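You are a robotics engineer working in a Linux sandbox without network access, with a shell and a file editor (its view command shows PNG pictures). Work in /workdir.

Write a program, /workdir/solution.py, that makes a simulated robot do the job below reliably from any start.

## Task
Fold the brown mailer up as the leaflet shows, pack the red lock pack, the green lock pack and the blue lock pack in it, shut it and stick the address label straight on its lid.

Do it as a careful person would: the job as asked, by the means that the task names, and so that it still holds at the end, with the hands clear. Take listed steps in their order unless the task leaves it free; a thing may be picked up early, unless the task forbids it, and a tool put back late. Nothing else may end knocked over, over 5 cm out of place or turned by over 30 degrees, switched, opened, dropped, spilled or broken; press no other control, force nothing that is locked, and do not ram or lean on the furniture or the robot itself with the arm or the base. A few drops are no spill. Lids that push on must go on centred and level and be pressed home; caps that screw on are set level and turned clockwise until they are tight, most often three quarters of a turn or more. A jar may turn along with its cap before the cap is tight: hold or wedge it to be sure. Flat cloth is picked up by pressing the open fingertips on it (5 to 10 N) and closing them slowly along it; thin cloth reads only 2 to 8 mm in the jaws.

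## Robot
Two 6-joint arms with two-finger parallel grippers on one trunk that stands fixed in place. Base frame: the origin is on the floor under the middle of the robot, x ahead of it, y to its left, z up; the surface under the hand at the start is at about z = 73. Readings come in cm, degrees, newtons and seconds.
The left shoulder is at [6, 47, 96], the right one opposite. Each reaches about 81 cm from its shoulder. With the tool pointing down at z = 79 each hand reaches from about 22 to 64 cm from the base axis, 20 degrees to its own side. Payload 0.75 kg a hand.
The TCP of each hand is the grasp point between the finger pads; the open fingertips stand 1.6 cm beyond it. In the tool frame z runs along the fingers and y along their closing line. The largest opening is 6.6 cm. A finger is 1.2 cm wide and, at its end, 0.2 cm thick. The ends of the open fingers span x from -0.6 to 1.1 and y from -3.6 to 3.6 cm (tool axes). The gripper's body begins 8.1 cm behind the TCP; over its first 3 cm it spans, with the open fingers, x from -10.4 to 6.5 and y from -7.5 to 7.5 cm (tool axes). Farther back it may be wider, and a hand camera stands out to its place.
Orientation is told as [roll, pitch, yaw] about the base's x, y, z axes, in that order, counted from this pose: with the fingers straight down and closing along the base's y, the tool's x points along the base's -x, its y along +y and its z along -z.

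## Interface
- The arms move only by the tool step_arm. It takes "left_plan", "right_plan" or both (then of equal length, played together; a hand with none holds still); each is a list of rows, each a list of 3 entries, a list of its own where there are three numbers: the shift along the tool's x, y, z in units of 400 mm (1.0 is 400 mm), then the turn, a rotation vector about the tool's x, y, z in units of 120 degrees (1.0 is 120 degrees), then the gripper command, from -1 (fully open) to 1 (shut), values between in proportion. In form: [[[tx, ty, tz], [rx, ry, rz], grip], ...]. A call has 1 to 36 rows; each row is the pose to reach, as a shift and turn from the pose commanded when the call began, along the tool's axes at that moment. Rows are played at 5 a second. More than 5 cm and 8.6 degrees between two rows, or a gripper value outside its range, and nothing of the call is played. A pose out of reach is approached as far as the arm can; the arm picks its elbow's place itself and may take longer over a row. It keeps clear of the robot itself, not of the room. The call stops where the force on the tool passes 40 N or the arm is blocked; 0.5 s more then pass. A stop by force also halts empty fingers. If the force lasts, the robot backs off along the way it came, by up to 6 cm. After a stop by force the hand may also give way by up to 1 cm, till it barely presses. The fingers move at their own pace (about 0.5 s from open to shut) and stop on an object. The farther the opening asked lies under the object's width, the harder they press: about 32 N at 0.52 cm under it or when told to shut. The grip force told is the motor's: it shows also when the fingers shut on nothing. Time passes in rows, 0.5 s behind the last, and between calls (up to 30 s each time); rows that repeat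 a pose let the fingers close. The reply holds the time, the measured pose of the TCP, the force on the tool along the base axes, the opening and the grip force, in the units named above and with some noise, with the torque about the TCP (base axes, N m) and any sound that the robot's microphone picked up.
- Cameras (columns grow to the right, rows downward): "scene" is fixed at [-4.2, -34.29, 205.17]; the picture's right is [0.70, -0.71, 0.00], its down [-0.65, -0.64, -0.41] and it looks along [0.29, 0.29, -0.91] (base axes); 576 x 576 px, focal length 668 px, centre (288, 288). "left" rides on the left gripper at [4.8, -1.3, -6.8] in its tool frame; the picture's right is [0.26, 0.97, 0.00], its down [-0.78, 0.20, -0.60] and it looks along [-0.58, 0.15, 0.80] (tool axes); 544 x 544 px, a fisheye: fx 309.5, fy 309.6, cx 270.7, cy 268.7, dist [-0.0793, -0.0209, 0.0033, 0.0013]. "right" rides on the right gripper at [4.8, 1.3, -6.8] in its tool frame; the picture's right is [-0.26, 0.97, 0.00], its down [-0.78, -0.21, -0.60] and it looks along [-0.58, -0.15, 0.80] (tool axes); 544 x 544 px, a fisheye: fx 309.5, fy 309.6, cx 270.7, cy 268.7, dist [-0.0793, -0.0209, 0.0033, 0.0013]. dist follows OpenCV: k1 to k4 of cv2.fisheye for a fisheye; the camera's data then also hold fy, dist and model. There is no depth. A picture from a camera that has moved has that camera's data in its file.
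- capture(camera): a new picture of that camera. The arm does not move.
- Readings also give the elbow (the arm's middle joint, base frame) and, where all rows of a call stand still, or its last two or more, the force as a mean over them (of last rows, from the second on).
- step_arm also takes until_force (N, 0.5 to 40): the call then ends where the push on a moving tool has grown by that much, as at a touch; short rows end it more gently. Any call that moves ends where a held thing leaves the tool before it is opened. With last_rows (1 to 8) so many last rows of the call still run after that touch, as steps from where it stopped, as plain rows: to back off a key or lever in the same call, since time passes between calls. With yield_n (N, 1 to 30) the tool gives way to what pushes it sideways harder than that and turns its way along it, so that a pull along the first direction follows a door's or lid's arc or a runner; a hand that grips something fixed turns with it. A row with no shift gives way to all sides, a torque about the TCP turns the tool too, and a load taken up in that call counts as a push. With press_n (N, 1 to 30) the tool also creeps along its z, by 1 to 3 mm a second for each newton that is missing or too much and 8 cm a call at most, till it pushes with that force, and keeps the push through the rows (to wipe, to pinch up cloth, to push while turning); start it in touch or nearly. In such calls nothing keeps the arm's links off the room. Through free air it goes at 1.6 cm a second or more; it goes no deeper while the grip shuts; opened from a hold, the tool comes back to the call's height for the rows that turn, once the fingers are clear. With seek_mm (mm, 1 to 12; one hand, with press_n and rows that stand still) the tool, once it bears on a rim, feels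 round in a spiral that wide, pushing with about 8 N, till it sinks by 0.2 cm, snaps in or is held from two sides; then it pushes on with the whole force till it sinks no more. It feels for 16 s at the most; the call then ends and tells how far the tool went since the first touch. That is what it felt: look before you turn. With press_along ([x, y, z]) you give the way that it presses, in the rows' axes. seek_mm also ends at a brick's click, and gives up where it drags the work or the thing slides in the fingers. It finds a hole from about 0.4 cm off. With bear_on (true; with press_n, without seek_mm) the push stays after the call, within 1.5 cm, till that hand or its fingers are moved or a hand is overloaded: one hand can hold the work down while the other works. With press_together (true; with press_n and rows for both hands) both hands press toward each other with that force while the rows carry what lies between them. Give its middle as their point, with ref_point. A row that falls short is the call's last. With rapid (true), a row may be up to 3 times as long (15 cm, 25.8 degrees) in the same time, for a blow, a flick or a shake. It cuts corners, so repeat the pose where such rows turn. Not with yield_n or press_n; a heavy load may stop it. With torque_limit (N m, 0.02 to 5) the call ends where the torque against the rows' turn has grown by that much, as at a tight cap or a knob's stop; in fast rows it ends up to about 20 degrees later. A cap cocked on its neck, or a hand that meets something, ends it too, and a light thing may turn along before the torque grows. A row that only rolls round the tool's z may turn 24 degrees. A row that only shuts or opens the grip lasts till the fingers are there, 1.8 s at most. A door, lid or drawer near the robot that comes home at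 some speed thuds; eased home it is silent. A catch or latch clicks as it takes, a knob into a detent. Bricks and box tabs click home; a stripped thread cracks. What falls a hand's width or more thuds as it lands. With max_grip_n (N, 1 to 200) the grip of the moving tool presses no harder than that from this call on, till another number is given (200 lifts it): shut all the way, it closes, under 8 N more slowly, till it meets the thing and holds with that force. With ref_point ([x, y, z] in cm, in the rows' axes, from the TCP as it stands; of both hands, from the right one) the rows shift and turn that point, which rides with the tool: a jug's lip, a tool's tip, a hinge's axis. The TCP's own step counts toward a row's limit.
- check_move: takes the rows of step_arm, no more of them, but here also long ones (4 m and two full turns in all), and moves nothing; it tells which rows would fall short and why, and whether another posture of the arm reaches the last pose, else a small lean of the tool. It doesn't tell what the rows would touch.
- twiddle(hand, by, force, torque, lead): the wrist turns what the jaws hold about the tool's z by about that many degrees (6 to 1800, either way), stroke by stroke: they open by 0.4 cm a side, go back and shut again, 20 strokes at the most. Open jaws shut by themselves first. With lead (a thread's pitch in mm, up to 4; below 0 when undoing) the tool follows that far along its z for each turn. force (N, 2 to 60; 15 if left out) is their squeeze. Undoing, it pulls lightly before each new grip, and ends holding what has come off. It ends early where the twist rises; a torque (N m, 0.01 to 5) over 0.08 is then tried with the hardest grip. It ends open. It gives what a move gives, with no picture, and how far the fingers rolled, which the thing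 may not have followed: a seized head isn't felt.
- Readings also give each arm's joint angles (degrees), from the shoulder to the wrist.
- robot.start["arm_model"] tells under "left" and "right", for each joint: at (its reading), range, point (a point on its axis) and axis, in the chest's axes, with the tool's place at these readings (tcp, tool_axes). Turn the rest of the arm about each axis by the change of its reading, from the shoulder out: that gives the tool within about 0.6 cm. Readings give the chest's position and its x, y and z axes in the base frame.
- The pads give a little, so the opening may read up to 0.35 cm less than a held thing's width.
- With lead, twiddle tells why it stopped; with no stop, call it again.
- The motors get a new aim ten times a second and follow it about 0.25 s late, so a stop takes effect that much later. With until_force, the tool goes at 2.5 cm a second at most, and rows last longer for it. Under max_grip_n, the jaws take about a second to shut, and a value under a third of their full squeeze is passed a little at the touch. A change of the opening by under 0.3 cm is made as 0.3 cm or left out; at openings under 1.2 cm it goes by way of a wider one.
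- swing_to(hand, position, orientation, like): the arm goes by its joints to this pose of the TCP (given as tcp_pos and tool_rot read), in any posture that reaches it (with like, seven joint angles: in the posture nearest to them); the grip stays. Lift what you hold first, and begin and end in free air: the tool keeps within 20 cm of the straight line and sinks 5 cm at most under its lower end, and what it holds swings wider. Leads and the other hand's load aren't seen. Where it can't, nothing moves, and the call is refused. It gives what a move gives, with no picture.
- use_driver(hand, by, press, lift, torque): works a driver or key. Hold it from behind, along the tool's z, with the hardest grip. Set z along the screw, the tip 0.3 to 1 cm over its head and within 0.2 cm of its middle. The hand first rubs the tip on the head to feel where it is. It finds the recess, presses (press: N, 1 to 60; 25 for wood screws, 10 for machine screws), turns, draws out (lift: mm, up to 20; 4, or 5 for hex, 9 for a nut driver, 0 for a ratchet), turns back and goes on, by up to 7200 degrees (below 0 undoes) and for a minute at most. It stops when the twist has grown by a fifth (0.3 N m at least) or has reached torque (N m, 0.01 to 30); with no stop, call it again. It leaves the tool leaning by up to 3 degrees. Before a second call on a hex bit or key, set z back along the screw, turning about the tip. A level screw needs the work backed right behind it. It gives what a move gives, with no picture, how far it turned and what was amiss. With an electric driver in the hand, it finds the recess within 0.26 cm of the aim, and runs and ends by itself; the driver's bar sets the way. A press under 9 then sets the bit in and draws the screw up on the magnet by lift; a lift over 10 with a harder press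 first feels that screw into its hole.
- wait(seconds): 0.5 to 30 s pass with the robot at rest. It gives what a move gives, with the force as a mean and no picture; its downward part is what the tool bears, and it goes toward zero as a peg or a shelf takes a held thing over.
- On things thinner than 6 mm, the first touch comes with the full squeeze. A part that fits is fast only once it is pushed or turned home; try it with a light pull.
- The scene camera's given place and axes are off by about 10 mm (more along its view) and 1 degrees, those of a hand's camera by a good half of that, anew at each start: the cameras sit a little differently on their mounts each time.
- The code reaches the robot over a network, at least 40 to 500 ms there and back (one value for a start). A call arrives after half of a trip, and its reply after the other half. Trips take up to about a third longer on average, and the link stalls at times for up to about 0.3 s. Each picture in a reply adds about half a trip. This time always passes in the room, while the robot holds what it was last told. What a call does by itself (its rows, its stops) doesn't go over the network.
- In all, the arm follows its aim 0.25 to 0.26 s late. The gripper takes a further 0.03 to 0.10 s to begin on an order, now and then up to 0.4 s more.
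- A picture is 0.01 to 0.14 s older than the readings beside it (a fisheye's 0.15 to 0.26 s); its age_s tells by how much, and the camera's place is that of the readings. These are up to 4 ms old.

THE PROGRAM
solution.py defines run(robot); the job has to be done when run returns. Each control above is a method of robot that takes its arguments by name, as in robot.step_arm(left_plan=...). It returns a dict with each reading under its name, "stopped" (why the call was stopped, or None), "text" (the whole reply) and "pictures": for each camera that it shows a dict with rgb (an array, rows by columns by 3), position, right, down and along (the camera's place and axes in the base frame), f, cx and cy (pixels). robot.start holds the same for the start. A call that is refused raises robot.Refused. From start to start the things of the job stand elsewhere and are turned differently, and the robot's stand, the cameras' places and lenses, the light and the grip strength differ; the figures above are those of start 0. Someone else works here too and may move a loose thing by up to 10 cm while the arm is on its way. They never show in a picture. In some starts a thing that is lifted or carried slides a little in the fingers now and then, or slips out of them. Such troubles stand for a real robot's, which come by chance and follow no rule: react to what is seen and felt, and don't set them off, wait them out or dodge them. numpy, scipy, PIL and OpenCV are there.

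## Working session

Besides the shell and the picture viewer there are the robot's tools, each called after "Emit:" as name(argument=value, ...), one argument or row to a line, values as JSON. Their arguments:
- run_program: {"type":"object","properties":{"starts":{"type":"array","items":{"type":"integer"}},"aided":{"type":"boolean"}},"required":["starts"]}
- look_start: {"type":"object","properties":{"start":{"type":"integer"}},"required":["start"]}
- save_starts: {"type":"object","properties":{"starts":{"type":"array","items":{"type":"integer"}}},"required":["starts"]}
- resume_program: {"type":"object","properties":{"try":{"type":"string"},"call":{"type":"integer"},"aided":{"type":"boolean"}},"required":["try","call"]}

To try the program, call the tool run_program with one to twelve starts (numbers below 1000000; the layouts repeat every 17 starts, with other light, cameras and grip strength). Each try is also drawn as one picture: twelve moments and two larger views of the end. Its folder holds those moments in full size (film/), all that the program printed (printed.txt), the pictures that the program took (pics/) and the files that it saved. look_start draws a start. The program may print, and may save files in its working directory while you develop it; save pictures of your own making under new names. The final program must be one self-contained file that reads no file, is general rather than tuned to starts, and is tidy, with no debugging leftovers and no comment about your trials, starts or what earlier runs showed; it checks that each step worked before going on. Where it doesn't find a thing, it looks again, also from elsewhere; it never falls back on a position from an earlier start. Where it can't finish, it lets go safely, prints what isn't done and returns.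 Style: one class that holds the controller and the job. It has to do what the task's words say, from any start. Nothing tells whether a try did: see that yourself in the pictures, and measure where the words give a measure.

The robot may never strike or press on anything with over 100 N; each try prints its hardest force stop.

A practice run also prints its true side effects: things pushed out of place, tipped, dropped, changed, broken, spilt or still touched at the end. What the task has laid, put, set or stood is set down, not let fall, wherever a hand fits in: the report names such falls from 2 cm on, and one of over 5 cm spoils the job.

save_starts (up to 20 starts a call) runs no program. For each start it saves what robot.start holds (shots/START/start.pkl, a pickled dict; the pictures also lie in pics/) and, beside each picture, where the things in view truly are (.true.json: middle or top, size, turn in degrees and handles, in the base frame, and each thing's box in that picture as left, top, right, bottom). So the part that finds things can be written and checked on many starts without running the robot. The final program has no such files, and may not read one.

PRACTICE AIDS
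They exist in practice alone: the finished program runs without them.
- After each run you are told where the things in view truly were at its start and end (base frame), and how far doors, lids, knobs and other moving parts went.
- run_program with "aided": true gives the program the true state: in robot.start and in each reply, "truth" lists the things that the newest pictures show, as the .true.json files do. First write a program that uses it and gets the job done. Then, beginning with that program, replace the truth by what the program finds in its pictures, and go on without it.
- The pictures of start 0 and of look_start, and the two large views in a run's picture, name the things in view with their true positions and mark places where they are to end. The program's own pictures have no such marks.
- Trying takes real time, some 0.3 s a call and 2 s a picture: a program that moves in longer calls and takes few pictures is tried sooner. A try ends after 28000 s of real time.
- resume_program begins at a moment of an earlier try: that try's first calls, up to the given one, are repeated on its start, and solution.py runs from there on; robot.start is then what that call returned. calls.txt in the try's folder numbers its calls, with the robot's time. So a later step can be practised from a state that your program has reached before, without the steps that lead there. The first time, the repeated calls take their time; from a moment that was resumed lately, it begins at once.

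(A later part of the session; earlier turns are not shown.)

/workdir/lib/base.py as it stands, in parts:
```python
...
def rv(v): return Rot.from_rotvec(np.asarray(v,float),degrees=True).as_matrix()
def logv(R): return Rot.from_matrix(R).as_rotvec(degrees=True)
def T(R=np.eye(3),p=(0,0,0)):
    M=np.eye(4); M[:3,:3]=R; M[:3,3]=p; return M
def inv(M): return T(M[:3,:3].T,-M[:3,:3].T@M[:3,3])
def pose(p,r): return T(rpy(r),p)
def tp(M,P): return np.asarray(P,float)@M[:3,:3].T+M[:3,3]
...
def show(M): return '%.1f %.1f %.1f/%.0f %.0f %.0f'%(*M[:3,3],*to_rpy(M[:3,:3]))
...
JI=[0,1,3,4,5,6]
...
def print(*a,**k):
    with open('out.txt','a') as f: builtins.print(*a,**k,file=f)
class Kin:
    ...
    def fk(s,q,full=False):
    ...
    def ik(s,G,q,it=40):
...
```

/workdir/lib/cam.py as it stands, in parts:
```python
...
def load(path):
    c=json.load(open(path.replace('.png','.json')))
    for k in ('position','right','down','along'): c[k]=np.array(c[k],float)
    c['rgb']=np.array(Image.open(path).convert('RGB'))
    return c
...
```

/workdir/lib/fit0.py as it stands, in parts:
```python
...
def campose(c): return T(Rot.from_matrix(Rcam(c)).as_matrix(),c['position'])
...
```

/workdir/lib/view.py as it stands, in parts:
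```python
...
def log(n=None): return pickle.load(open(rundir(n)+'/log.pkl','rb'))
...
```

```bash
cd /workdir; cat lib/cam.py lib/fit0.py lib/view.py o.sh; cat solution.py; ls runs
```

```text
import numpy as np, cv2, json
from PIL import Image
def load(path):
    c=json.load(open(path.replace('.png','.json')))
    for k in ('position','right','down','along'): c[k]=np.array(c[k],float)
    c['rgb']=np.array(Image.open(path).convert('RGB'))
    return c
def Rcam(c): return np.stack([c['right'],c['down'],c['along']],1)
def proj_cam(c,Q):
    Q=np.asarray(Q,float)
    if c.get('model')=='fisheye':
        r=np.hypot(Q[...,0],Q[...,1])+1e-12; th=np.arctan2(r,Q[...,2]); k=c['dist']; t2=th*th
        d=th*(1+t2*(k[0]+t2*(k[1]+t2*(k[2]+t2*k[3]))))
        d=np.where(th>1.45,10,d)
        return np.stack([c['cx']+c['f']*d*Q[...,0]/r,c['cy']+c['fy']*d*Q[...,1]/r],-1)
    return np.stack([c['cx']+c['f']*Q[...,0]/Q[...,2],c['cy']+c['f']*Q[...,1]/Q[...,2]],-1)
def proj(c,P): return proj_cam(c,(np.asarray(P,float)-c['position'])@Rcam(c))
def plane(c,o,u,v,nu,nv,interp=cv2.INTER_CUBIC):
    J,I=np.meshgrid(np.arange(nu),np.arange(nv))
    P=np.asarray(o,float)+J[...,None]*np.asarray(u,float)+I[...,None]*np.asarray(v,float)
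    m=proj(c,P).astype(np.float32)
    return cv2.remap(c['rgb'],m[...,0],m[...,1],interp)
def top(c,z=73.3,x=(5,70),y=(-45,40),s=12):
    return plane(c,[x[1],y[1],z],[0,-1/s,0],[-1/s,0,0],int((y[1]-y[0])*s),int((x[1]-x[0])*s))
import sys; sys.path.insert(0,'/workdir/lib')
from base import *
from cam import *
from builtins import print
import view
from scipy.optimize import least_squares
from scipy.ndimage import map_coordinates, gaussian_filter
HALF=[(-12.2,1.3),(-12.2,9.0),(-11.9,12.1),(-10.55,14.4),(-6.6,14.4),(-6.05,14.3),(-6.05,15.6),(-5.7,16.3),(-5.5,22.55),(-4.3,22.55),(-4.1,22.9),(-2.2,22.9),(-1.9,22.55),(1.9,22.55),(2.2,22.9),(4.1,22.9),(4.3,22.55),(5.5,22.55),(5.7,16.3),(6.05,15.6),(6.05,14.3),(6.6,14.4),(10.55,14.4),(11.9,12.1),(12.2,9.0),(12.55,8.5),(13.1,10.0),(14.2,11.35),(15.6,12.45),(17.5,13.6),(21.1,13.6),(22.95,8.5),(23.7,7.75),(27.4,7.75),(28.8,7.2),(29.35,5.8),(29.35,0)]
def samples(half,ds=0.5):
    P=[];N=[]
    for a,b in zip(half[:-1],half[1:]):
        a=np.array(a);b=np.array(b);L=np.linalg.norm(b-a); 
        if L<1: continue
        t=(b-a)/L; n=np.array([-t[1],t[0]])
        for u in np.arange(0.35,L-0.3,ds):
            for sg in(1,-1): P.append((a+u*t)*[1,sg]); N.append(n*[1,sg])
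    return np.array(P),np.array(N)
def campose(c): return T(Rot.from_matrix(Rcam(c)).as_matrix(),c['position'])
def withpose(c,M): return dict(c,position=M[:3,3],right=M[:3,0],down=M[:3,1],along=M[:3,2])
def fit(c,B,half=HALF,ranges=(30,30,20,12,8,5,4,4)):
    P,N=samples(half); f=gaussian_filter(c['rgb'].astype(np.float32),(0.8,0.8,0))
    br=np.log((f[...,0]+4)/(f[...,2]+4)); lum=f.mean(-1)
    C=campose(c)
    for rg in ranges:
        loc=tp(inv(B),C[:3,3]); front=((loc[:2]-P)*N).sum(1)>0
        P3=np.c_[P,np.where(front,0.0,0.3)]; W=tp(B,P3); W2=tp(B,P3+0.05*np.c_[-N[:,1],N[:,0],0*N[:,0]]); W3=tp(B,P3+0.05*np.c_[N,0*N[:,0]])
        pr=lambda M,X:proj_cam(c,tp(inv(M),X))
        u=pr(C,W); t=pr(C,W2)-u; n=np.c_[t[:,1],-t[:,0]]; n/=np.linalg.norm(n,axis=1)[:,None]+1e-9; n*=np.sign(((pr(C,W3)-u)*n).sum(1))[:,None]
        k=np.arange(-rg-4,rg+4.1,0.5); S=u[:,None]+k[None,:,None]*n[:,None]
        g=lambda im:map_coordinates(im,[S[...,1],S[...,0]],order=1,cval=0)
        b=g(br); l=g(lum)
        d=b[:,:-8]-b[:,8:]; d1=(b[:,2:-6]-b[:,6:-2])
        okk=(l[:,8:]>0.75*l[:,:-8])&(l[:,8:]>45)&(b[:,8:]<0.45)&(b[:,:-8]>0.5)
        sc=np.where(okk,d+d1,0); j=sc.argmax(1); ok=(sc.max(1)>0.45)&(np.hypot(*(u-[c['cx'],c['cy']]).T)<275)
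        tgt=u+k[4:-4][j][:,None]*n
        def res(x):
            M=C@T(rv(x[:3]),x[3:]); return np.r_[((pr(M,W[ok])-tgt[ok])*n[ok]).sum(1),x[3:]*(1 if rg>10 else 0.1)*10]
        r=least_squares(res,np.zeros(6),loss='cauchy',f_scale=max(1,rg/6)); C=C@T(rv(r.x[:3]),r.x[3:])
    return C,ok.sum(),np.median(np.abs(r.fun[:-3])),u[ok],tgt[ok]
if __name__=='__main__':
    L=view.log(3); B=T(rv([0,0,-13.2]),[28.7,-3.6,73.0]); ims=[];out=[];tops=[]
    for i,e in enumerate(L[:28]):
        c=e['pic']; C,n,m,u,t=fit(c,B); C0=campose(c); h=e['cam']
        Tm=pose(e['o'][h+'_tcp_pos'],e['o'][h+'_tool_rot']); Tt=C@inv(C0)@Tm; D=inv(Tm)@Tt
        print(i,h,n,round(m,2),show(Tm),'| tool err',D[:3,3],logv(D[:3,:3]),'| base',Tt[:3,3]-Tm[:3,3],logv(Tt[:3,:3]@Tm[:3,:3].T))
        out.append(C)
        c2=withpose(c,inv(B)@C); im=plane(c2,[32,25,0.3],[0,-0.04,0],[-0.04,0,0],1250,1175); ims.append(im)
    pickle.dump(out,open('tmp/c3.pkl','wb'))
    view.sheet(ims,7,260)
    np.save('tmp/ims.npy',np.array(ims))
import pickle,sys,glob,numpy as np,cv2
from PIL import Image, ImageDraw
def rundir(n=None):
    return sorted(glob.glob('/workdir/runs/*'))[-1] if n is None else glob.glob(f'/workdir/runs/{int(n):03d}_*')[0]
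def log(n=None): return pickle.load(open(rundir(n)+'/log.pkl','rb'))
def sheet(ims,cols=4,size=None,names=None,out='/workdir/tmp/a.png'):
    size=size or 1600//cols
    t=[]
    for i,im in enumerate(ims):
        sc=size/max(im.shape[:2])
        a=cv2.resize(np.ascontiguousarray(im),None,fx=sc,fy=sc,interpolation=cv2.INTER_AREA if sc<1 else cv2.INTER_CUBIC)
        c=np.zeros((size if im.shape[0]>=im.shape[1] else a.shape[0],size,3),np.uint8); c[:min(size,a.shape[0]),:min(size,a.shape[1])]=a[:size,:size]
        cv2.putText(c,str(names[i] if names else i),(3,14),0,0.5,(255,255,0),1); t.append(c)
    H=max(x.shape[0] for x in t); t=[np.pad(x,((0,H-x.shape[0]),(0,0),(0,0))) for x in t]
    while len(t)%cols: t.append(np.zeros_like(t[0]))
    Image.fromarray(np.vstack([np.hstack(t[i:i+cols]) for i in range(0,len(t),cols)])).save(out)
def up(e,gamma=1):
    im=e['pic']['rgb']; im=im if e['cam']=='scene' else im[::-1,::-1]
    return im if gamma==1 else (255*(im/255.)**gamma).astype(np.uint8)
if __name__=='__main__':
    a=sys.argv[1:]
    L=log(None if not a or a[0]=='-' else a[0])
    idx=eval(a[1]) if len(a)>1 else range(len(L))
    cols=int(a[2]) if len(a)>2 else 4
    size=int(a[3]) if len(a)>3 else None
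    sheet([up(L[i],0.75) for i in idx],cols,size,names=[f"{i} {L[i]['cam']} {L[i]['tag']}" for i in idx])
#!/bin/bash
d=$(ls -d /workdir/runs/* | tail -1); cat $d/out.txt; tail -n 8 $d/printed.txt
import sys; sys.path.insert(0,'/workdir/lib')
from base import *
def run(robot):
    b=Base(robot); rng=np.random.default_rng(1); D=[]
    cur={}
    for i in range(45):
        if i%9==0:
            for h,sg in (('left',1),('right',-1)):
                cur[h]=pose([rng.uniform(30,40),sg*rng.uniform(13,19),rng.uniform(86,90)],[-sg*rng.uniform(0,30),rng.uniform(-15,10),-sg*rng.uniform(-20,50)])
        else:
            for h in HANDS:
                d=unit(rng.normal(size=3))*rng.choice([0.4,0.8,1.5,2.5]); M=cur[h].copy(); M[:3,3]+=d; M[2,3]=max(M[2,3],84); cur[h]=M
        b.move(**cur,hold=int(rng.integers(0,3)),v=False,step=rng.choice([1,3]))
        D.append((dict(b.cmd),{h:b.meas(h) for h in HANDS},{h:b.q(h) for h in HANDS},{h:b.F(h) for h in HANDS}))
    pickle.dump(D,open('id.pkl','wb'))
002_start4
003_start4
004_start4
005_start4
006_start4
007_start4
008_start4
009_start4
010_start4
011_start21
011_start38
011_start4
```

View /workdir/start0/pics/000_scene.png

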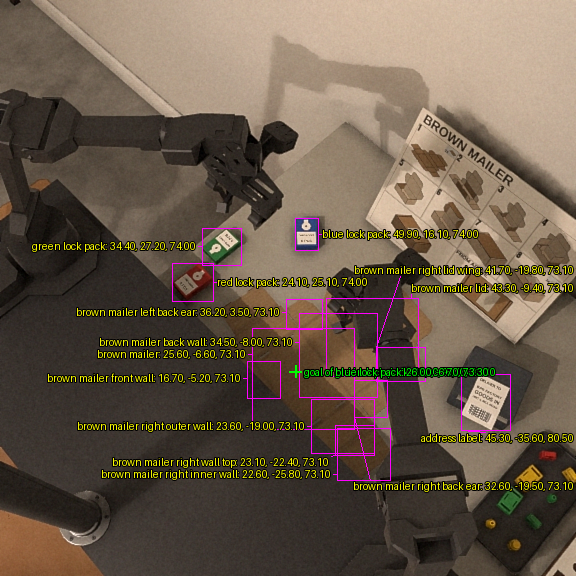

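```bash
cd /workdir; python3 - <<'E'
import sys; sys.path.insert(0,'lib')
import view
for n in range(2,11):
    try:
        L=view.log(n); print(n,[(i,e['cam'][0],e['tag']) for i,e in enumerate(L)])
    except Exception as e: print(n,e)
E
ls tmp shots/4 shots/4/pics; cat shots/4/pics/*scene*.true.json | head -c 2500
```

```text
2 [Errno 2] No such file or directory: '/workdir/runs/002_start4/log.pkl'
3 [(0, 'r', 'cal'), (1, 'r', 'cal'), (2, 'r', 'cal'), (3, 'r', 'cal'), (4, 'r', 'cal'), (5, 'r', 'cal'), (6, 'r', 'cal'), (7, 'r', 'cal'), (8, 'r', 'cal'), (9, 'r', 'cal'), (10, 'r', 'cal'), (11, 'r', 'cal'), (12, 'r', 'cal'), (13, 'r', 'cal'), (14, 'l', 'cal'), (15, 'l', 'cal'), (16, 'l', 'cal'), (17, 'l', 'cal'), (18, 'l', 'cal'), (19, 'l', 'cal'), (20, 'l', 'cal'), (21, 'l', 'cal'), (22, 'l', 'cal'), (23, 'l', 'cal'), (24, 'l', 'cal'), (25, 'l', 'cal'), (26, 'l', 'cal'), (27, 'l', 'cal'), (28, 'r', 'g'), (29, 's', 'g'), (30, 'r', 'g'), (31, 's', 'g'), (32, 'r', 'g'), (33, 'l', 'shut'), (34, 'r', 'g'), (35, 's', 'g')]
4 [(0, 'r', ''), (1, 'l', ''), (2, 'r', '-24'), (3, 'r', '-23'), (4, 'r', '-22'), (5, 'r', '-21'), (6, 'r', '-20'), (7, 's', '')]
5 [(0, 's', ''), (1, 's', ''), (2, 'r', '-23'), (3, 'r', '-22'), (4, 'r', '-21'), (5, 'r', '-20'), (6, 's', '')]
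6 [(0, 'r', '2.5'), (1, 'r', '3.5'), (2, 'r', '4.5'), (3, 'r', '5.5'), (4, 'r', '6.5'), (5, 's', '')]
7 [(0, 'r', '0.3'), (1, 'r', '0.6'), (2, 'r', '0.9'), (3, 'r', '1.5'), (4, 'r', '3'), (5, 's', '')]
8 [(0, 'r', ''), (1, 'r', ''), (2, 'r', ''), (3, 'r', ''), (4, 'r', ''), (5, 'r', ''), (6, 'r', 70), (7, 'r', 70), (8, 'r', 100), (9, 'r', 100), (10, 'r', 130), (11, 'r', 130), (12, 'r', 155), (13, 'r', 155), (14, 'r', ''), (15, 'r', '')]
9 [(0, 'r', ''), (1, 'r', ''), (2, 'r', 50), (3, 'r', 50), (4, 'r', 80), (5, 'r', 80), (6, 'r', 110), (7, 'r', 110), (8, 'r', 135), (9, 'r', 135), (10, 'r', 160), (11, 'r', 160), (12, 'r', ''), (13, 'r', '')]
10 [(0, 'r', ''), (1, 'r', 160), (2, 'r', 160), (3, 'r', 160), (4, 'r', 160), (5, 'r', 160), (6, 'r', 160), (7, 'r', 160), (8, 'r', 172), (9, 'r', 172), (10, 'r', 183), (11, 'r', 183), (12, 'r', 183), (13, 'r', 183), (14, 'r', 183), (15, 'r', '')]
shots/4:
pics
start.pkl

shots/4/pics:
000_left.json
000_left.png
000_left.true.json
000_right.json
000_right.png
000_right.true.json
000_scene.json
000_scene.png
000_scene.true.json

tmp:
a.png
b.png
c3.pkl
fr.py
gr.py
hands.png
id.py
ims.npy
leaf.png
mos.npy
mos.py
ov.py
scenes0.png
scenes1.png
scenes2.png
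{"time_s": 0.0, "things": [{"name": "brown mailer", "centre": [28.7, -3.6, 73.1], "size": [18.6, 11.8, 0.3], "yaw": -103.0, "tilt": 0, "foot_top_z": [73.0, 73.3], "box": [249, 316, 325, 392]}, {"name": "red lock pack", "centre": [26.3, 26.7, 74.0], "size": [4.8, 7.2, 2.0], "yaw": -96.0, "tilt": 0, "foot_top_z": [73.0, 75.0], "box": [232, 255, 249, 267]}, {"name": "brown mailer inside", "top": [29.1, -3.6, 73.3], "size": [14.2, 9.1], "yaw": -103.0}, {"name": "green lock pack", "centre": [37.5, 25.1, 74.0], "size": [4.8, 7.2, 2.0], "yaw": 89.0, "tilt": 0, "foot_top_z": [73.0, 75.0], "box": [265, 238, 306, 264]}, {"name": "blue lock pack", "centre": [45.9, 14.7, 74.0], "size": [4.8, 7.2, 2.0], "yaw": -88.0, "tilt": 0, "foot_top_z": [73.0, 75.0], "box": [321, 257, 364, 286]}, {"name": "address label", "centre": [49.5, -35.0, 80.5], "size": [6.0, 9.0, 0.0], "yaw": -111.0, "tilt": 0, "foot_top_z": [80.4, 80.6], "box": [455, 406, 525, 439]}, {"name": "brown mailer left inner wall", "centre": [33.1, 15.4, 73.1], "handles": [[33.6, 17.6, 73.1]], "moves": "turns", "axis": [0.97, -0.23, 0.0], "pivot": [32.4, 12.3, 73.1], "now": 0.0, "shut_open": [90.0, 0.0], "box": [249, 273, 309, 296]}, {"name": "brown mailer left wall top", "centre": [32.3, 12.0, 73.1], "moves": "turns", "axis": [0.97, -0.23, 0.0], "pivot": [32.3, 11.7, 73.1], "now": 0.0, "shut_open": [90.0, 0.0], "box": [249, 293, 309, 298]}, {"name": "brown mailer left back ear", "centre": [40.0, 5.7, 73.1], "handles": [[40.1, 7.8, 73.1]], "moves": "turns", "axis": [0.97, -0.23, 0.0], "pivot": [39.6, 3.1, 73.1], "now": 0.0, "shut_open": [90.0, 0.0], "box": [313, 297, 347, 317]}, {"name": "brown mailer left outer wall", "centre": [31.5, 8.6, 73.1], "moves": "turns", "axis": [0.97, -0.23, 0.0], "pivot": [30.8, 5.5, 73.1], "now":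 -0.0, "shut_open": [90.0, 0.0], "box": [247, 295, 314, 320]}, {"name": "brown mailer right back ear", "centre": [34.7, -16.9, 73.1], "handles": [[33.9, -18.8, 73.1]], "moves": "turns", "axis": [-0.97, 0.23, 0.0], "pivot": [35.5, -14.4, 73.1], "now": 0.0, "shut_open": [90.0, 0.0], "box": [326, 384, 363, 411]}, {"name": "brown mailer left lid wing", "centre": [48.6, 2.6, 73.1], "handles": [[50.3, 4.5, 73.1]], "moves": "turns", "axis": [0.97, -0.23, 0.0], "pivot": [47.9, 0.4, 73.1], "now": 0.0, "shut_open": [90.0, 0.0], "box": [351, 297, 408, 318]}, {"name": "brown mailer right outer wall", "centre": [25.8, -15.7, 73.1], "moves": "turns", "axis": [-0.97, 0.23, 0.0], "pivot": [26.6, -12.6, 73.1
```

```bash
cd /workdir; python3 lib/view.py 9 "[0,1,2,4,6,8,10,11,12,13]" 5 320; ls runs/009_start4 runs/009_start4/film; cat runs/009_start4/solution.py 2>/dev/null | head -60
```

```text
runs/009_start4:
calls.txt
film
film.png
log.pkl
out.txt
pics
printed.txt
solution.py
states.pkl

runs/009_start4/film:
00_40s.png
01_46s.png
02_55s.png
03_61s.png
04_67s.png
05_73s.png
06_80s.png
07_88s.png
08_96s.png
09_112s.png
10_143s.png
11_143s.png
import sys; sys.path.insert(0,'/workdir/lib')
from base import *
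def run(robot):
    b=Base(robot); b.snap('right'); B=b.box()
    low=TIP
    def P(a,r,tilt=35,c=-16): return T(p=[-0.3,-0.4,0])@B@at(rpy([tilt,0,0]),low,[0,c-r*np.cos(np.radians(a)),0.15+r*np.sin(np.radians(a))])
    b.move(right=[P(20,9),P(0,8.5)],hold=1); b.move(right=[P(-2,8.5)],hold=1); print(tp(inv(B)@b.meas('right'),TIP))
    b.move(right=[P(0,5.5)],step=0.5,hold=1); print(tp(inv(B)@b.meas('right'),TIP)); b.snap('right'); b.angles()
    for a in (50,80,110,135,160):
        b.move(right=[P(x,4.5) for x in np.linspace(15,a,6)],step=1,hold=1,v=False); b.snap('right',a); b.angles()
        b.move(right=[P(x,4.5) for x in np.linspace(a,15,6)],step=1,hold=1,v=False); b.snap('right',a); b.angles()
    robot.wait(seconds=10); b.snap('right'); b.angles()
    robot.wait(seconds=30); b.snap('right'); b.angles()
    b.save()
```

View /workdir/tmp/leaf.png

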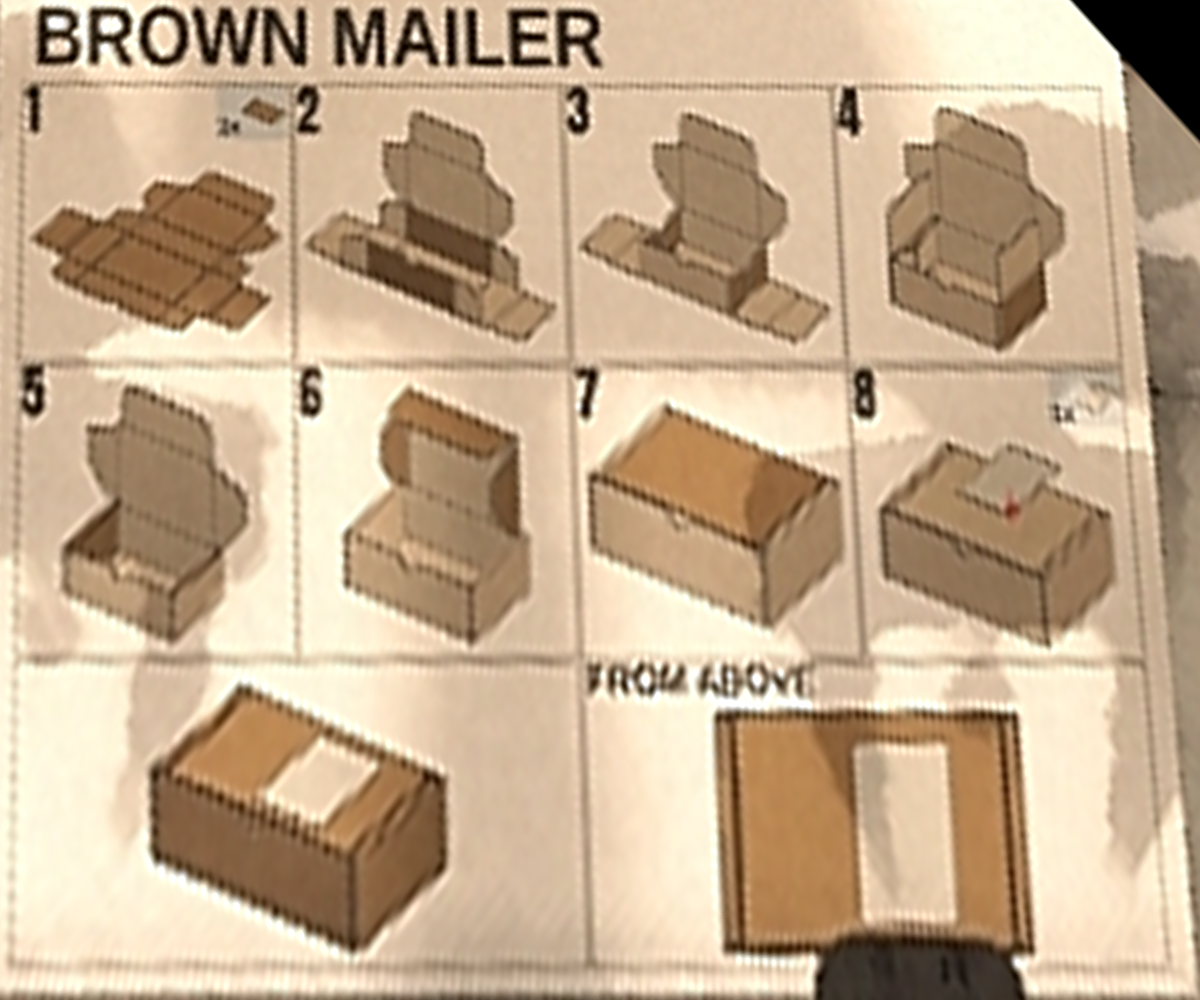

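View /workdir/tmp/a.png

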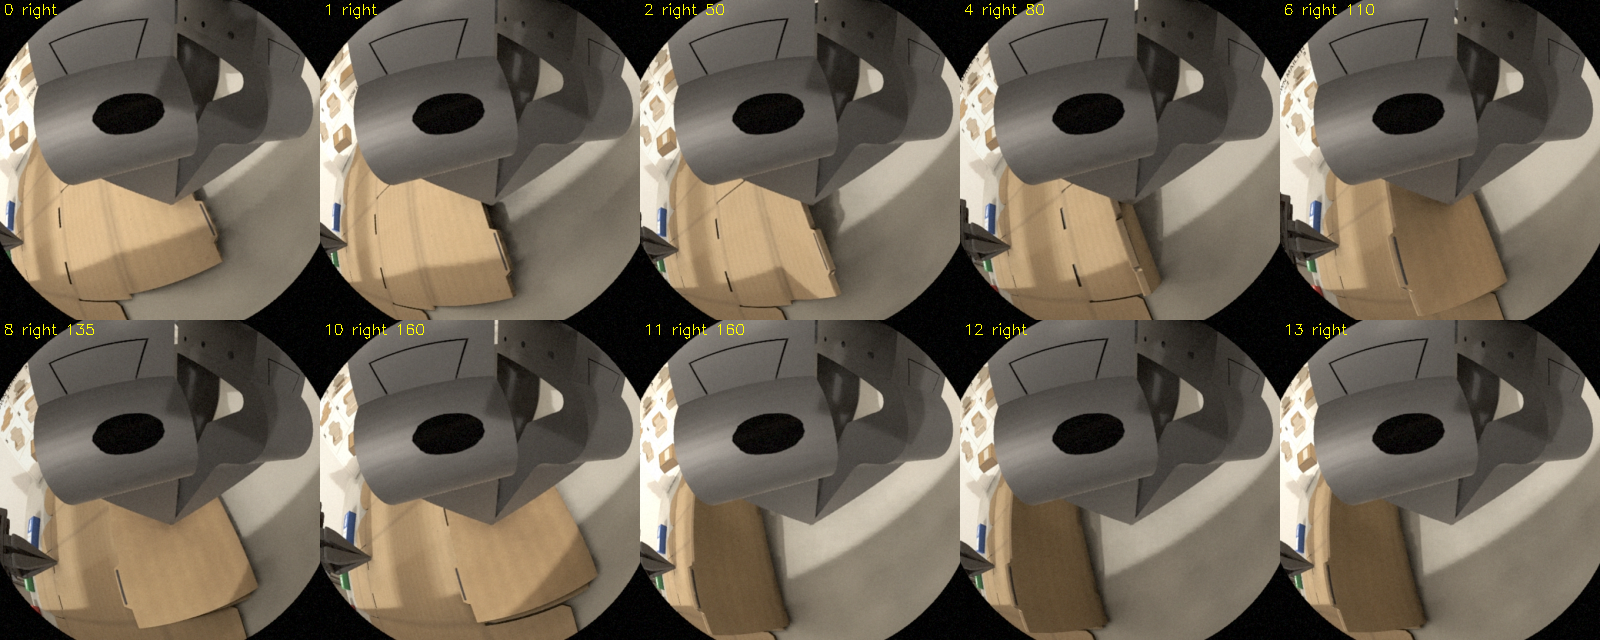

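```bash
cd /workdir; cat > tmp/cal1.py <<'E'
import sys; sys.path.insert(0,'/workdir/lib')
from fit0 import *
L=view.log(3); Cs=pickle.load(open('tmp/c3.pkl','rb'))
am=pickle.load(open('shots/4/start.pkl','rb'))['arm_model']
for h,idx in (('right',range(14)),('left',range(14,28))):
    K=Kin(am[h]); D=[]
    for i in idx:
        e=L[i]; q=np.array(e['o'][h+'_joint angles'])[JI]; Tm=pose(e['o'][h+'_tcp_pos'],e['o'][h+'_tool_rot']); C0=campose(e['pic'])
        mount=inv(Tm)@C0; q2,_=K.ik(Tm,q)
        Tt=Cs[i]@inv(mount); qt,_=K.ik(Tt,q2)
        print(h[0],i,show(Tm),'q',q.round(0),'dq',(qt-q2).round(1),'fk-meas',(K.fk(q)[:3,3]-Tm[:3,3]).round(2))
        D.append((q2,mount,Cs[i]))
    def res(x):
        out=[]
        for q,m,C in D:
            P=K.fk(q+x[:6])@m@T(rv(x[6:9]),x[9:12]); E=P@inv(C)
            c=np.array([30,0,73.]); out+=[*(tp(E,c)-c)/0.1,*logv(E[:3,:3])/0.4]
        return np.r_[out,x[:6]/2,x[6:9]/0.6,x[9:12]/0.4]
    r=least_squares(res,np.zeros(12),loss='soft_l1'); print(r.x); print((r.fun[:-12].reshape(-1,6)*[.1,.1,.1,.4,.4,.4]))
E
python3 tmp/cal1.py
```

```text
r 0 35.7 -6.5 99.9/-1 28 -0 q [ 46.  54.  18.  24. 126.  57.] dq [-1.1  0.7 -3.6  2.5 -0.9 -1.1] fk-meas [ 0.04 -0.    0.01]
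r 1 35.8 -6.3 100.1/0 28 -0 q [ 46.  55.  16.  25. 126.  58.] dq [-1.1  2.3 -4.3  3.   0.  -0.1] fk-meas [ 0.01 -0.03 -0.01]
r 2 36.0 -6.0 99.1/-0 29 -0 q [ 46.  57.  14.  25. 126.  58.] dq [-1.1 -0.5  2.5  2.2 -1.  -1.8] fk-meas [ 0.01 -0.03  0.03]
r 3 30.0 -14.0 87.2/0 26 0 q [45. 30. 88. 18. 82. 39.] dq [-0.7  0.8 -1.1  2.1 -0.8 -0.8] fk-meas [ 0.01  0.01 -0.01]
r 4 28.1 3.5 85.9/0 0 0 q [66. 46. 56.  0. 77. 66.] dq [-0.9 -0.6  0.5  2.4 -1.9 -1.6] fk-meas [ 0.04 -0.04 -0.02]
r 5 27.9 -12.0 85.2/0 0 60 q [ 58.  21. 102.   0.  57.  -2.] dq [ 0.   0.2 -0.7  2.2 -1.3 -0.4] fk-meas [-0.01  0.06  0.01]
r 6 31.9 -14.1 83.8/0 -0 90 q [ 52.  23. 102.   0.  54. -39.] dq [ 0.2 -0.5  0.6  2.4 -2.2 -0.6] fk-meas [-0.03  0.02  0.01]
r 7 36.1 -4.4 88.1/-0 -1 130 q [ 55.  38.  68.   0.  74. -76.] dq [-0.3 -2.2  3.9  3.  -4.3 -1.4] fk-meas [-0.    0.01 -0.01]
r 8 31.9 -11.8 85.3/1 -20 91 q [ 47.  18. 110.  22.  40. -59.] dq [-0.2 -1.   1.1  3.1 -2.2 -1.9] fk-meas [ 0.02 -0.    0.02]
r 9 32.4 -5.0 84.6/-1 -46 91 q [  46.   25.  113.   80.   30. -113.] dq [-0.8 -0.9  0.5  1.7 -0.2 -1. ] fk-meas [-0.01  0.02 -0.02]
r 10 30.1 -8.3 86.0/0 -0 45 q [58. 27. 91.  0. 62. 13.] dq [-0.5  0.1 -0.5  2.5 -1.4 -1.1] fk-meas [-0.02 -0.01 -0.03]
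r 11 28.2 -8.2 87.0/-1 -0 -45 q [ 60.  25.  92.   0.  63. 105.] dq [-1.3 -0.1 -0.4  2.5 -0.7 -1.6] fk-meas [0.02 0.   0.06]
r 12 32.0 -7.8 86.1/31 -0 0 q [ 48.  20. 110.  40.  33.  17.] dq [-1.3 -0.3  0.5  3.9 -1.5 -3.5] fk-meas [ 0.   -0.01 -0.07]
r 13 31.7 -17.8 93.7/-0 11 0 q [45. 15. 95.  8. 78. 42.] dq [-1.4  0.6 -1.2  2.5 -0.4 -1.8] fk-meas [-0.02 -0.01 -0.01]
[-0.4  -0.28  0.44  2.22 -1.46 -0.85 -0.14  0.1  -0.08  0.3   0.49  0.09]
[[-1.07 -0.82 -0.89 -1.81  1.35  0.22]
 [ 0.42  0.83  0.06  0.35 -0.66 -0.04]
 [ 1.02  1.35  0.44  1.45 -1.77 -0.29]
 [ 0.06  0.03  0.14  0.11 -0.27  0.23]
 [ 0.06  0.05  0.01 -0.68  0.   -0.05]
 [ 0.01 -0.19  0.01 -0.35  0.19  0.17]
 [ 0.06 -0.05  0.02 -0.58  0.34 -0.08]
 [ 0.03  0.11  0.13 -1.37  0.28 -0.21]
 [-0.01  0.08 -0.05 -0.75  0.41 -0.25]
 [ 0.01  0.19 -0.07 -0.51 -0.12 -0.83]
 [-0.02 -0.07 -0.02 -0.54  0.05  0.01]
 [-0.11 -0.13 -0.04 -0.16 -0.4   0.46]
 [-0.05  0.03  0.05 -0.82  0.33 -0.25]
 [-0.08  0.13 -0.17 -0.26 -0.54  0.19]]
l 14 36.0 6.8 99.9/1 29 1 q [ 45.  55.  18.  25. 126.  57.] dq [-1.5 -3.8  5.4  2.2 -3.1 -2.1] fk-meas [0.   0.01 0.01]
l 15 36.0 6.1 99.2/0 29 0 q [ 46.  57.  15.  25. 126.  58.] dq [-1.5 -5.  10.9  1.9 -4.2 -2.8] fk-meas [0.   0.   0.03]
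l 16 36.0 6.0 98.5/1 29 0 q [ 46.  58.  14.  26. 126.  58.] dq [-1.5 -6.1 12.   1.5 -3.8 -3.3] fk-meas [ 0.    0.02 -0.04]
l 17 29.7 13.9 87.1/1 26 0 q [46. 30. 88. 18. 82. 40.] dq [ 0.2  0.2  0.1  1.8 -0.4  2.7] fk-meas [-0.   -0.01  0.02]
l 18 28.1 -4.0 86.4/-0 -0 -0 q [67. 47. 54. -0. 78. 66.] dq [-1.1 -0.5  2.1  3.2 -2.2  0.4] fk-meas [ 0.01  0.03 -0.03]
l 19 27.9 11.9 85.4/0 -0 -60 q [ 58.  21. 102.   0.  57.  -2.] dq [-1.4  0.7 -0.6  3.3 -0.3  0. ] fk-meas [-0.01 -0.05  0.05]
l 20 32.0 13.9 84.4/0 -1 -90 q [ 52.  23. 102.   0.  55. -38.] dq [-1.3  1.2 -1.6  2.9  0.2  0.2] fk-meas [-0.    0.02  0.  ]
l 21 36.0 4.0 88.5/1 -0 -130 q [ 55.  38.  67.   0.  75. -75.] dq [-0.7  1.4 -1.7  2.9 -0.4  0.8] fk-meas [-0.05 -0.02  0.02]
l 22 32.2 11.8 85.6/-0 -20 -90 q [ 47.  18. 110.  22.  40. -59.] dq [-1.1  1.4 -1.6  3.  -0.3  0.4] fk-meas [-0.    0.01  0.  ]
l 23 32.3 4.5 84.6/2 -46 -91 q [  47.   25.  112.   82.   29. -114.] dq [-1.4  1.3 -1.9  1.7  0.1  1.2] fk-meas [0.03 0.02 0.01]
l 24 30.1 8.0 86.3/-0 -1 -45 q [58. 27. 90.  0. 62. 13.] dq [-1.9  0.4  0.6  3.6 -1.6 -1.1] fk-meas [ 0.01 -0.   -0.02]
l 25 28.1 7.9 87.5/0 0 45 q [ 61.  25.  92.   0.  64. 105.] dq [-0.7  1.  -1.   3.4  0.7  1.2] fk-meas [-0.03 -0.01 -0.04]
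l 26 32.1 7.7 86.3/-31 -0 0 q [ 48.  20. 109.  39.  33.  18.] dq [-1.4  0.7  0.1  4.5 -0.8 -1.2] fk-meas [ 0.01 -0.03  0.04]
l 27 31.9 18.2 94.5/0 11 -0 q [44. 14. 95.  8. 79. 42.] dq [-1.7 -0.1  0.6  3.3 -0.5 -0.2] fk-meas [ 0.01 -0.06  0.02]
[-0.97  0.29 -0.37  3.35 -0.34  0.28  0.06  0.28  0.07  0.4  -0.03  0.35]
[[-0.99  0.67 -1.23  1.45  1.26 -0.07]
 [ 0.45 -0.7  -0.05 -0.66 -0.86 -0.04]
 [ 0.55 -1.1  -0.63 -0.84 -0.73  0.44]
 [ 0.13 -0.12  0.41 -2.03  0.8  -0.36]
 [-0.09  0.13  0.17  0.31  0.37 -0.27]
 [ 0.1   0.06 -0.12  0.04 -0.18 -0.06]
 [ 0.04 -0.02 -0.09 -0.29 -0.11  0.24]
 [ 0.11  0.09  0.11 -0.12  0.18  0.02]
 [ 0.01  0.12  0.02 -0.04  0.02  0.2 ]
 [-0.07 -0.12  0.07 -0.09  0.08  0.63]
 [-0.09 -0.04  0.08  0.57  0.    0.38]
 [-0.06  0.1   0.12 -0.94 -0.37 -0.5 ]
 [-0.08  0.02 -0.05  0.23  0.06 -0.03]
 [-0.1  -0.16 -0.17  0.02 -0.11 -0.17]]
```

```bash
cd /workdir; cat tmp/fr.py; python3 tmp/fr.py | tail -50; head -20 runs/009_start4/calls.txt; python3 - <<'E'
import pickle
s=pickle.load(open('/workdir/shots/4/start.pkl','rb'))
print(s.keys()); print(s['arm_model']); print({k:v for k,v in s['pictures']['left'].items() if k!='rgb'})
E
```

```text
import sys; sys.path.insert(0,'/workdir/lib')
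from fit0 import *
am=pickle.load(open('shots/4/start.pkl','rb'))['arm_model']
K={h:Kin(am[h]) for h in HANDS}
for run,idx in ((3,range(3,14)),(8,range(2,14))):
    L=view.log(run); prev=None
    for i in idx:
        e=L[i]; h=e['cam']; q=np.array(e['o'][h+'_joint angles'])[JI]; Mm=pose(e['o'][h+'_tcp_pos'],e['o'][h+'_tool_rot'])
        qm,_=K[h].ik(Mm,q); qc,err=K[h].ik(e['cmd'][h],q)
        M,J,_=K[h].fk(q,True); J=J*np.array([.01,.01,.01,1,1,1])[:,None]
        tau=J.T@np.r_[e['o'][h+'_contact_force'],e['o'][h+'_torque']]
        print(i,'fk',(M[:3,3]-Mm[:3,3]).round(1),'mv',(qc-prev).round(0) if prev is not None else '', 'err',(qm-qc),'tau',tau); prev=qc
3 fk [ 0.  0. -0.] mv  err [-0.29  1.37 -0.26  0.66 -0.12 -0.88] tau [-0.69  0.03 -3.42  0.33 -2.32  0.01]
4 fk [ 0. -0. -0.] mv [ 21.  19. -35. -18.  -3.  27.] err [-0.32 -1.18  2.4   0.08 -1.4  -0.54] tau [ 0.16  1.79  4.7   0.14  3.5  -0.03]
5 fk [-0.   0.1  0. ] mv [ -9. -27.  48.  -0. -21. -69.] err [ 0.1   0.93  0.2   0.1  -0.73 -0.16] tau [ 0.24  0.07 -3.71  0.09 -2.35 -0.02]
6 fk [-0.  0.  0.] mv [ -6.   3.  -1.  -0.  -3. -36.] err [-0.11 -0.03  0.64  0.42 -0.71 -0.36] tau [-0.17  0.43  3.31  0.05  2.08  0.08]
7 fk [-0.  0. -0.] mv [  3.  15. -35.  -0.  20. -37.] err [-0.5  -1.11  1.89  0.4  -1.29 -0.5 ] tau [-0.2   1.26  4.01 -0.01  2.64  0.04]
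8 fk [ 0. -0.  0.] mv [ -8. -22.  44.  21. -35.  17.] err [ 0.14  1.14 -0.2   0.66 -0.24 -1.07] tau [-0.39  0.17 -3.11  0.13 -1.7  -0.07]
9 fk [-0.  0. -0.] mv [ -0.   8.   3.  59. -10. -55.] err [-0.52 -0.52 -0.12  0.35  0.46 -0.91] tau [ 0.37 -1.94 -1.5   0.24  0.05 -0.07]
10 fk [-0. -0. -0.] mv [ 11.   2. -23. -80.  33. 126.] err [-0.42 -0.56  0.97  0.23 -0.86 -0.63] tau [0.07 0.85 3.27 0.15 1.81 0.05]
11 fk [0.  0.  0.1] mv [ 2. -3.  2.  0.  2. 92.] err [-0.45  1.02  0.48  0.04 -0.99 -0.46] tau [-0.19  0.98 -1.89  0.04 -1.89  0.05]
12 fk [ 0.  -0.  -0.1] mv [-12.  -5.  18.  37. -31. -86.] err [-0.2  -0.04  0.19  1.97 -0.27 -2.18] tau [-0.16 -1.95 -2.34  0.28 -0.62 -0.05]
13 fk [-0. -0. -0.] mv [ -4.  -6. -15. -30.  46.  23.] err [ 0.16  1.16  1.01  0.73 -1.27 -0.46] tau [ 0.2   2.18  0.68  0.13 -0.86  0.03]
2 fk [ 0.1 -0.  -0. ] mv  err [ 0.55  0.64 -0.6   0.09 -0.03  0.53] tau [-0.67  1.24 -1.88  0.27 -1.33  0.05]
3 fk [ 0.1 -0.  -0. ] mv [0. 0. 0. 0. 0. 0.] err [ 0.55  0.64 -0.6   0.09 -0.03  0.53] tau [-0.67  1.24 -1.88  0.27 -1.33  0.05]
4 fk [ 0.  0. -0.] mv [ -5.   6.   4.  19.  -1. -26.] err [ 0.73 -0.97 -0.53 -0.5   0.47  1.25] tau [ 0.31 -1.34 -1.22  0.14  0.47 -0.09]
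5 fk [ 0.  0. -0.] mv [  2.   6.  -2.  10.  -1. -10.] err [ 0.4  -0.97  0.03 -1.31  0.38  2.17] tau [ 0.37 -0.79  1.5  -0.35  0.68 -0.09]
6 fk [0. 0. 0.] mv [  5.  -5.  -4. -16.  -1.  23.] err [-0.07  0.86  0.06  0.3   0.45 -0.05] tau [-0.16  1.92  1.59 -0.24 -0.06  0.02]
7 fk [ 0.  0. -0.] mv [ -4.   4.   3.  14.   1. -19.] err [ 0.22 -0.8  -0.55 -0.67  0.23  0.95] tau [-0.   -1.42 -1.78  0.25 -0.02 -0.04]
8 fk [ 0.  0. -0.] mv [  8.  -3.  -7. -17.  -1.  26.] err [-0.06 -0.74  0.5  -0.09  0.49  0.4 ] tau [ 0.2   0.13  2.08 -0.24  0.72  0.05]
9 fk [-0.  0. -0.] mv [ -8.   3.   7.  17.   1. -26.] err [ 0.36 -0.73 -0.57 -0.43  0.17  0.83] tau [ 0.02 -1.29 -1.32  0.13  0.   -0.08]
10 fk [ 0. -0.  0.] mv [ 10.   1. -10. -16.  -3.  27.] err [-0.03 -0.7   0.07 -0.89  0.49  0.9 ] tau [ 0.32 -0.36  1.86 -0.32  0.79 -0.06]
11 fk [ 0.  0. -0.] mv [-10.  -1.  10.  16.   3. -27.] err [ 0.27 -0.65 -0.57 -0.23  0.17  0.62] tau [-0.21 -1.24 -1.32  0.14 -0.13 -0.07]
12 fk [ 0.  0. -0.] mv [ 12.   4. -12. -11.  -4.  23.] err [ 0.04 -0.79  0.49 -0.17  0.33  0.39] tau [ 0.19 -0.71  1.98 -0.38  0.72 -0.1 ]
13 fk [-0.  0. -0.] mv [-12.  -4.  12.  11.   4. -23.] err [ 0.43 -0.98 -0.51 -0.9   0.19  1.31] tau [ 0.12 -1.59 -1.66  0.23  0.08 -0.03]
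1 3.9 s step_arm
2 5.3 s step_arm
3 7.1 s step_arm
4 7.3 s capture
5 9.7 s step_arm
6 10.0 s capture
7 11.7 s step_arm
8 15.5 s step_arm
9 16.9 s step_arm
10 18.3 s step_arm
11 19.6 s step_arm
12 21.1 s step_arm
13 23.3 s step_arm
14 23.6 s capture
15 25.3 s step_arm
16 25.6 s capture
17 27.3 s step_arm
18 27.5 s capture
19 29.3 s step_arm
20 29.5 s capture
dict_keys(['stopped', 'text', 'clock', 'left_tcp_pos', 'left_tool_rot', 'left_contact_force', 'left_torque', 'left_width', 'left_grasp_force', 'left_joint angles', 'left_elbow', 'right_tcp_pos', 'right_tool_rot', 'right_contact_force', 'right_torque', 'right_width', 'right_grasp_force', 'right_joint angles', 'right_elbow', 'chest position', 'chest axes', 'pictures', 'arm_model'])
{'left': {'at': [30.7, 20.0, 0.0, 80.87, 0.08, 80.12, 30.45], 'range': [[-175.0, 175.0], [-104.0, 70.0], [0.0, 0.0], [2.0, 178.0], [-175.0, 175.0], [-105.0, 126.0], [-175.0, 175.0]], 'point': [[6.0, 47.0, -4.81], [6.0, 47.0, 0.0], [6.0, 47.0, 0.0], [19.63, 38.9, 26.15], [36.52, 28.88, 22.38], [44.97, 23.86, 20.5], [44.8, 23.94, 10.02]], 'axis': [[0.0, 0.0, -1.0], [0.5106, 0.8598, 0.0], [0.0, 0.0, 0.0], [0.5106, 0.8598, 0.0], [-0.8444, 0.5014, 0.1886], [0.5104, 0.86, -0.0013], [0.0155, -0.0077, 0.9999]], 'slides': [False, False, False, False, False, False, False], 'tcp': [44.66, 24.01, 0.52], 'tool_axes': [[-0.9999, 0.0033, 0.0147], [0.0034, 1.0, 0.0076], [-0.0147, 0.0077, -0.9999]]}, 'right': {'at': [51.39, 13.21, 0.0, 75.87, -0.01, 91.84, 51.15], 'range': [[-175.0, 175.0], [-104.0, 70.0], [0.0, 0.0], [2.0, 178.0], [-175.0, 175.0], [-105.0, 126.0], [-175.0, 175.0]], 'point': [[6.0, -47.0, -4.8], [6.0, -47.0, 0.0], [6.0, -47.0, 0.0], [13.9, -37.11, 27.84], [26.38, -21.49, 28.17], [32.62, -13.67, 28.33], [32.51, -13.81, 17.85]], 'axis': [[0.0,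 0.0, 1.0], [-0.7814, 0.624, 0.0], [0.0, 0.0, 0.0], [-0.7814, 0.624, 0.0], [0.6239, 0.7813, 0.016], [-0.7814, 0.624, -0.0002], [-0.0099, -0.0128, -0.9999]], 'slides': [False, False, False, False, False, False, False], 'tcp': [32.43, -13.93, 8.35], 'tool_axes': [[-1.0, -0.0033, 0.0091], [-0.0034, 0.9999, -0.0127], [-0.0091, -0.0128, -0.9999]]}}
{'position': array([ 39.98,  22.61, 103.43]), 'right': array([-0.2527,  0.9675,  0.01  ]), 'down': array([0.7846, 0.1989, 0.5873]), 'along': array([ 0.5662,  0.1563, -0.8094]), 'f': 309.5, 'cx': 270.7, 'cy': 268.7, 'fy': 309.6, 'dist': array([-0.0793, -0.0209,  0.0033,  0.0013]), 'model': 'fisheye', 'age_s': 0.231}
```

```bash
cd /workdir; cat tmp/id.py; python3 tmp/id.py | tail -40
```

```text
import sys,glob; sys.path.insert(0,'/workdir/lib')
from fit0 import *
am=pickle.load(open('shots/4/start.pkl','rb'))['arm_model']
K={h:Kin(am[h]) for h in HANDS}
for f in sorted(glob.glob('runs/*/id.pkl')):
    D=pickle.load(open(f,'rb'))
    for h in HANDS:
        qc=np.array([K[h].ik(d[0][h],d[2][h])[0] for d in D]); qm=np.array([K[h].ik(d[1][h],d[2][h])[0] for d in D])
        out=[];pred=np.zeros_like(qm)
        for j in range(6):
            def sim(x):
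                y=qm[0,j]-x[1]; o=[y]
                for c in qc[1:,j]: y=np.clip(y,c-abs(x[0]),c+abs(x[0])); o.append(y)
                return np.array(o)+x[1]
            r=least_squares(lambda x:sim(x)-qm[:,j],[0.4,0]); out.append((abs(r.x[0]),r.x[1],np.std(r.fun))); pred[:,j]=sim(r.x)
        out=np.array(out)
        e0=np.array([d[1][h][:3,3]-d[0][h][:3,3] for d in D]); e1=np.array([K[h].fk(a)[:3,3]-K[h].fk(b)[:3,3] for a,b in zip(pred,qm)])
        print(f[5:16],h[0],'f',out[:,0],'b',out[:,1],'sd',out[:,2],'raw',e0.std(0),'model',e1.std(0))
011_start21 l f [0.12 0.74 0.38 0.09 0.09 0.16] b [-0.09  0.47 -0.08  0.26  0.03 -0.25] sd [0.15 0.19 0.28 0.21 0.23 0.26] raw [0.15 0.17 0.42] model [0.11 0.09 0.09]
011_start21 r f [0.14 0.78 0.46 0.03 0.16 0.18] b [-0.05  0.33 -0.09  0.14  0.08 -0.14] sd [0.14 0.27 0.25 0.2  0.21 0.25] raw [0.18 0.15 0.47] model [0.1  0.09 0.13]
011_start38 l f [0.1  0.76 0.41 0.07 0.17 0.16] b [-0.05  0.38 -0.05  0.    0.02 -0.14] sd [0.09 0.21 0.2  0.15 0.16 0.1 ] raw [0.13 0.15 0.43] model [0.07 0.06 0.11]
011_start38 r f [0.14 0.78 0.5  0.02 0.18 0.11] b [-0.07  0.13  0.07  0.03 -0.06 -0.12] sd [0.1  0.1  0.12 0.25 0.12 0.24] raw [0.16 0.14 0.44] model [0.06 0.06 0.06]
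011_start4/ l f [0.09 0.7  0.43 0.11 0.16 0.24] b [-0.12  0.35 -0.1  -0.3   0.07  0.16] sd [0.09 0.21 0.17 0.12 0.13 0.15] raw [0.13 0.17 0.42] model [0.06 0.07 0.15]
011_start4/ r f [0.17 0.74 0.5  0.06 0.18 0.17] b [-0.12  0.16  0.1   0.14  0.08 -0.18] sd [0.12 0.15 0.22 0.19 0.16 0.15] raw [0.15 0.18 0.45] model [0.09 0.09 0.12]
```

```bash
cd /workdir; python3 lib/view.py 3 "[0,3,4,5,6,7,8,9,10,12,13,27]" 4 400
```

```text
(no output)
```

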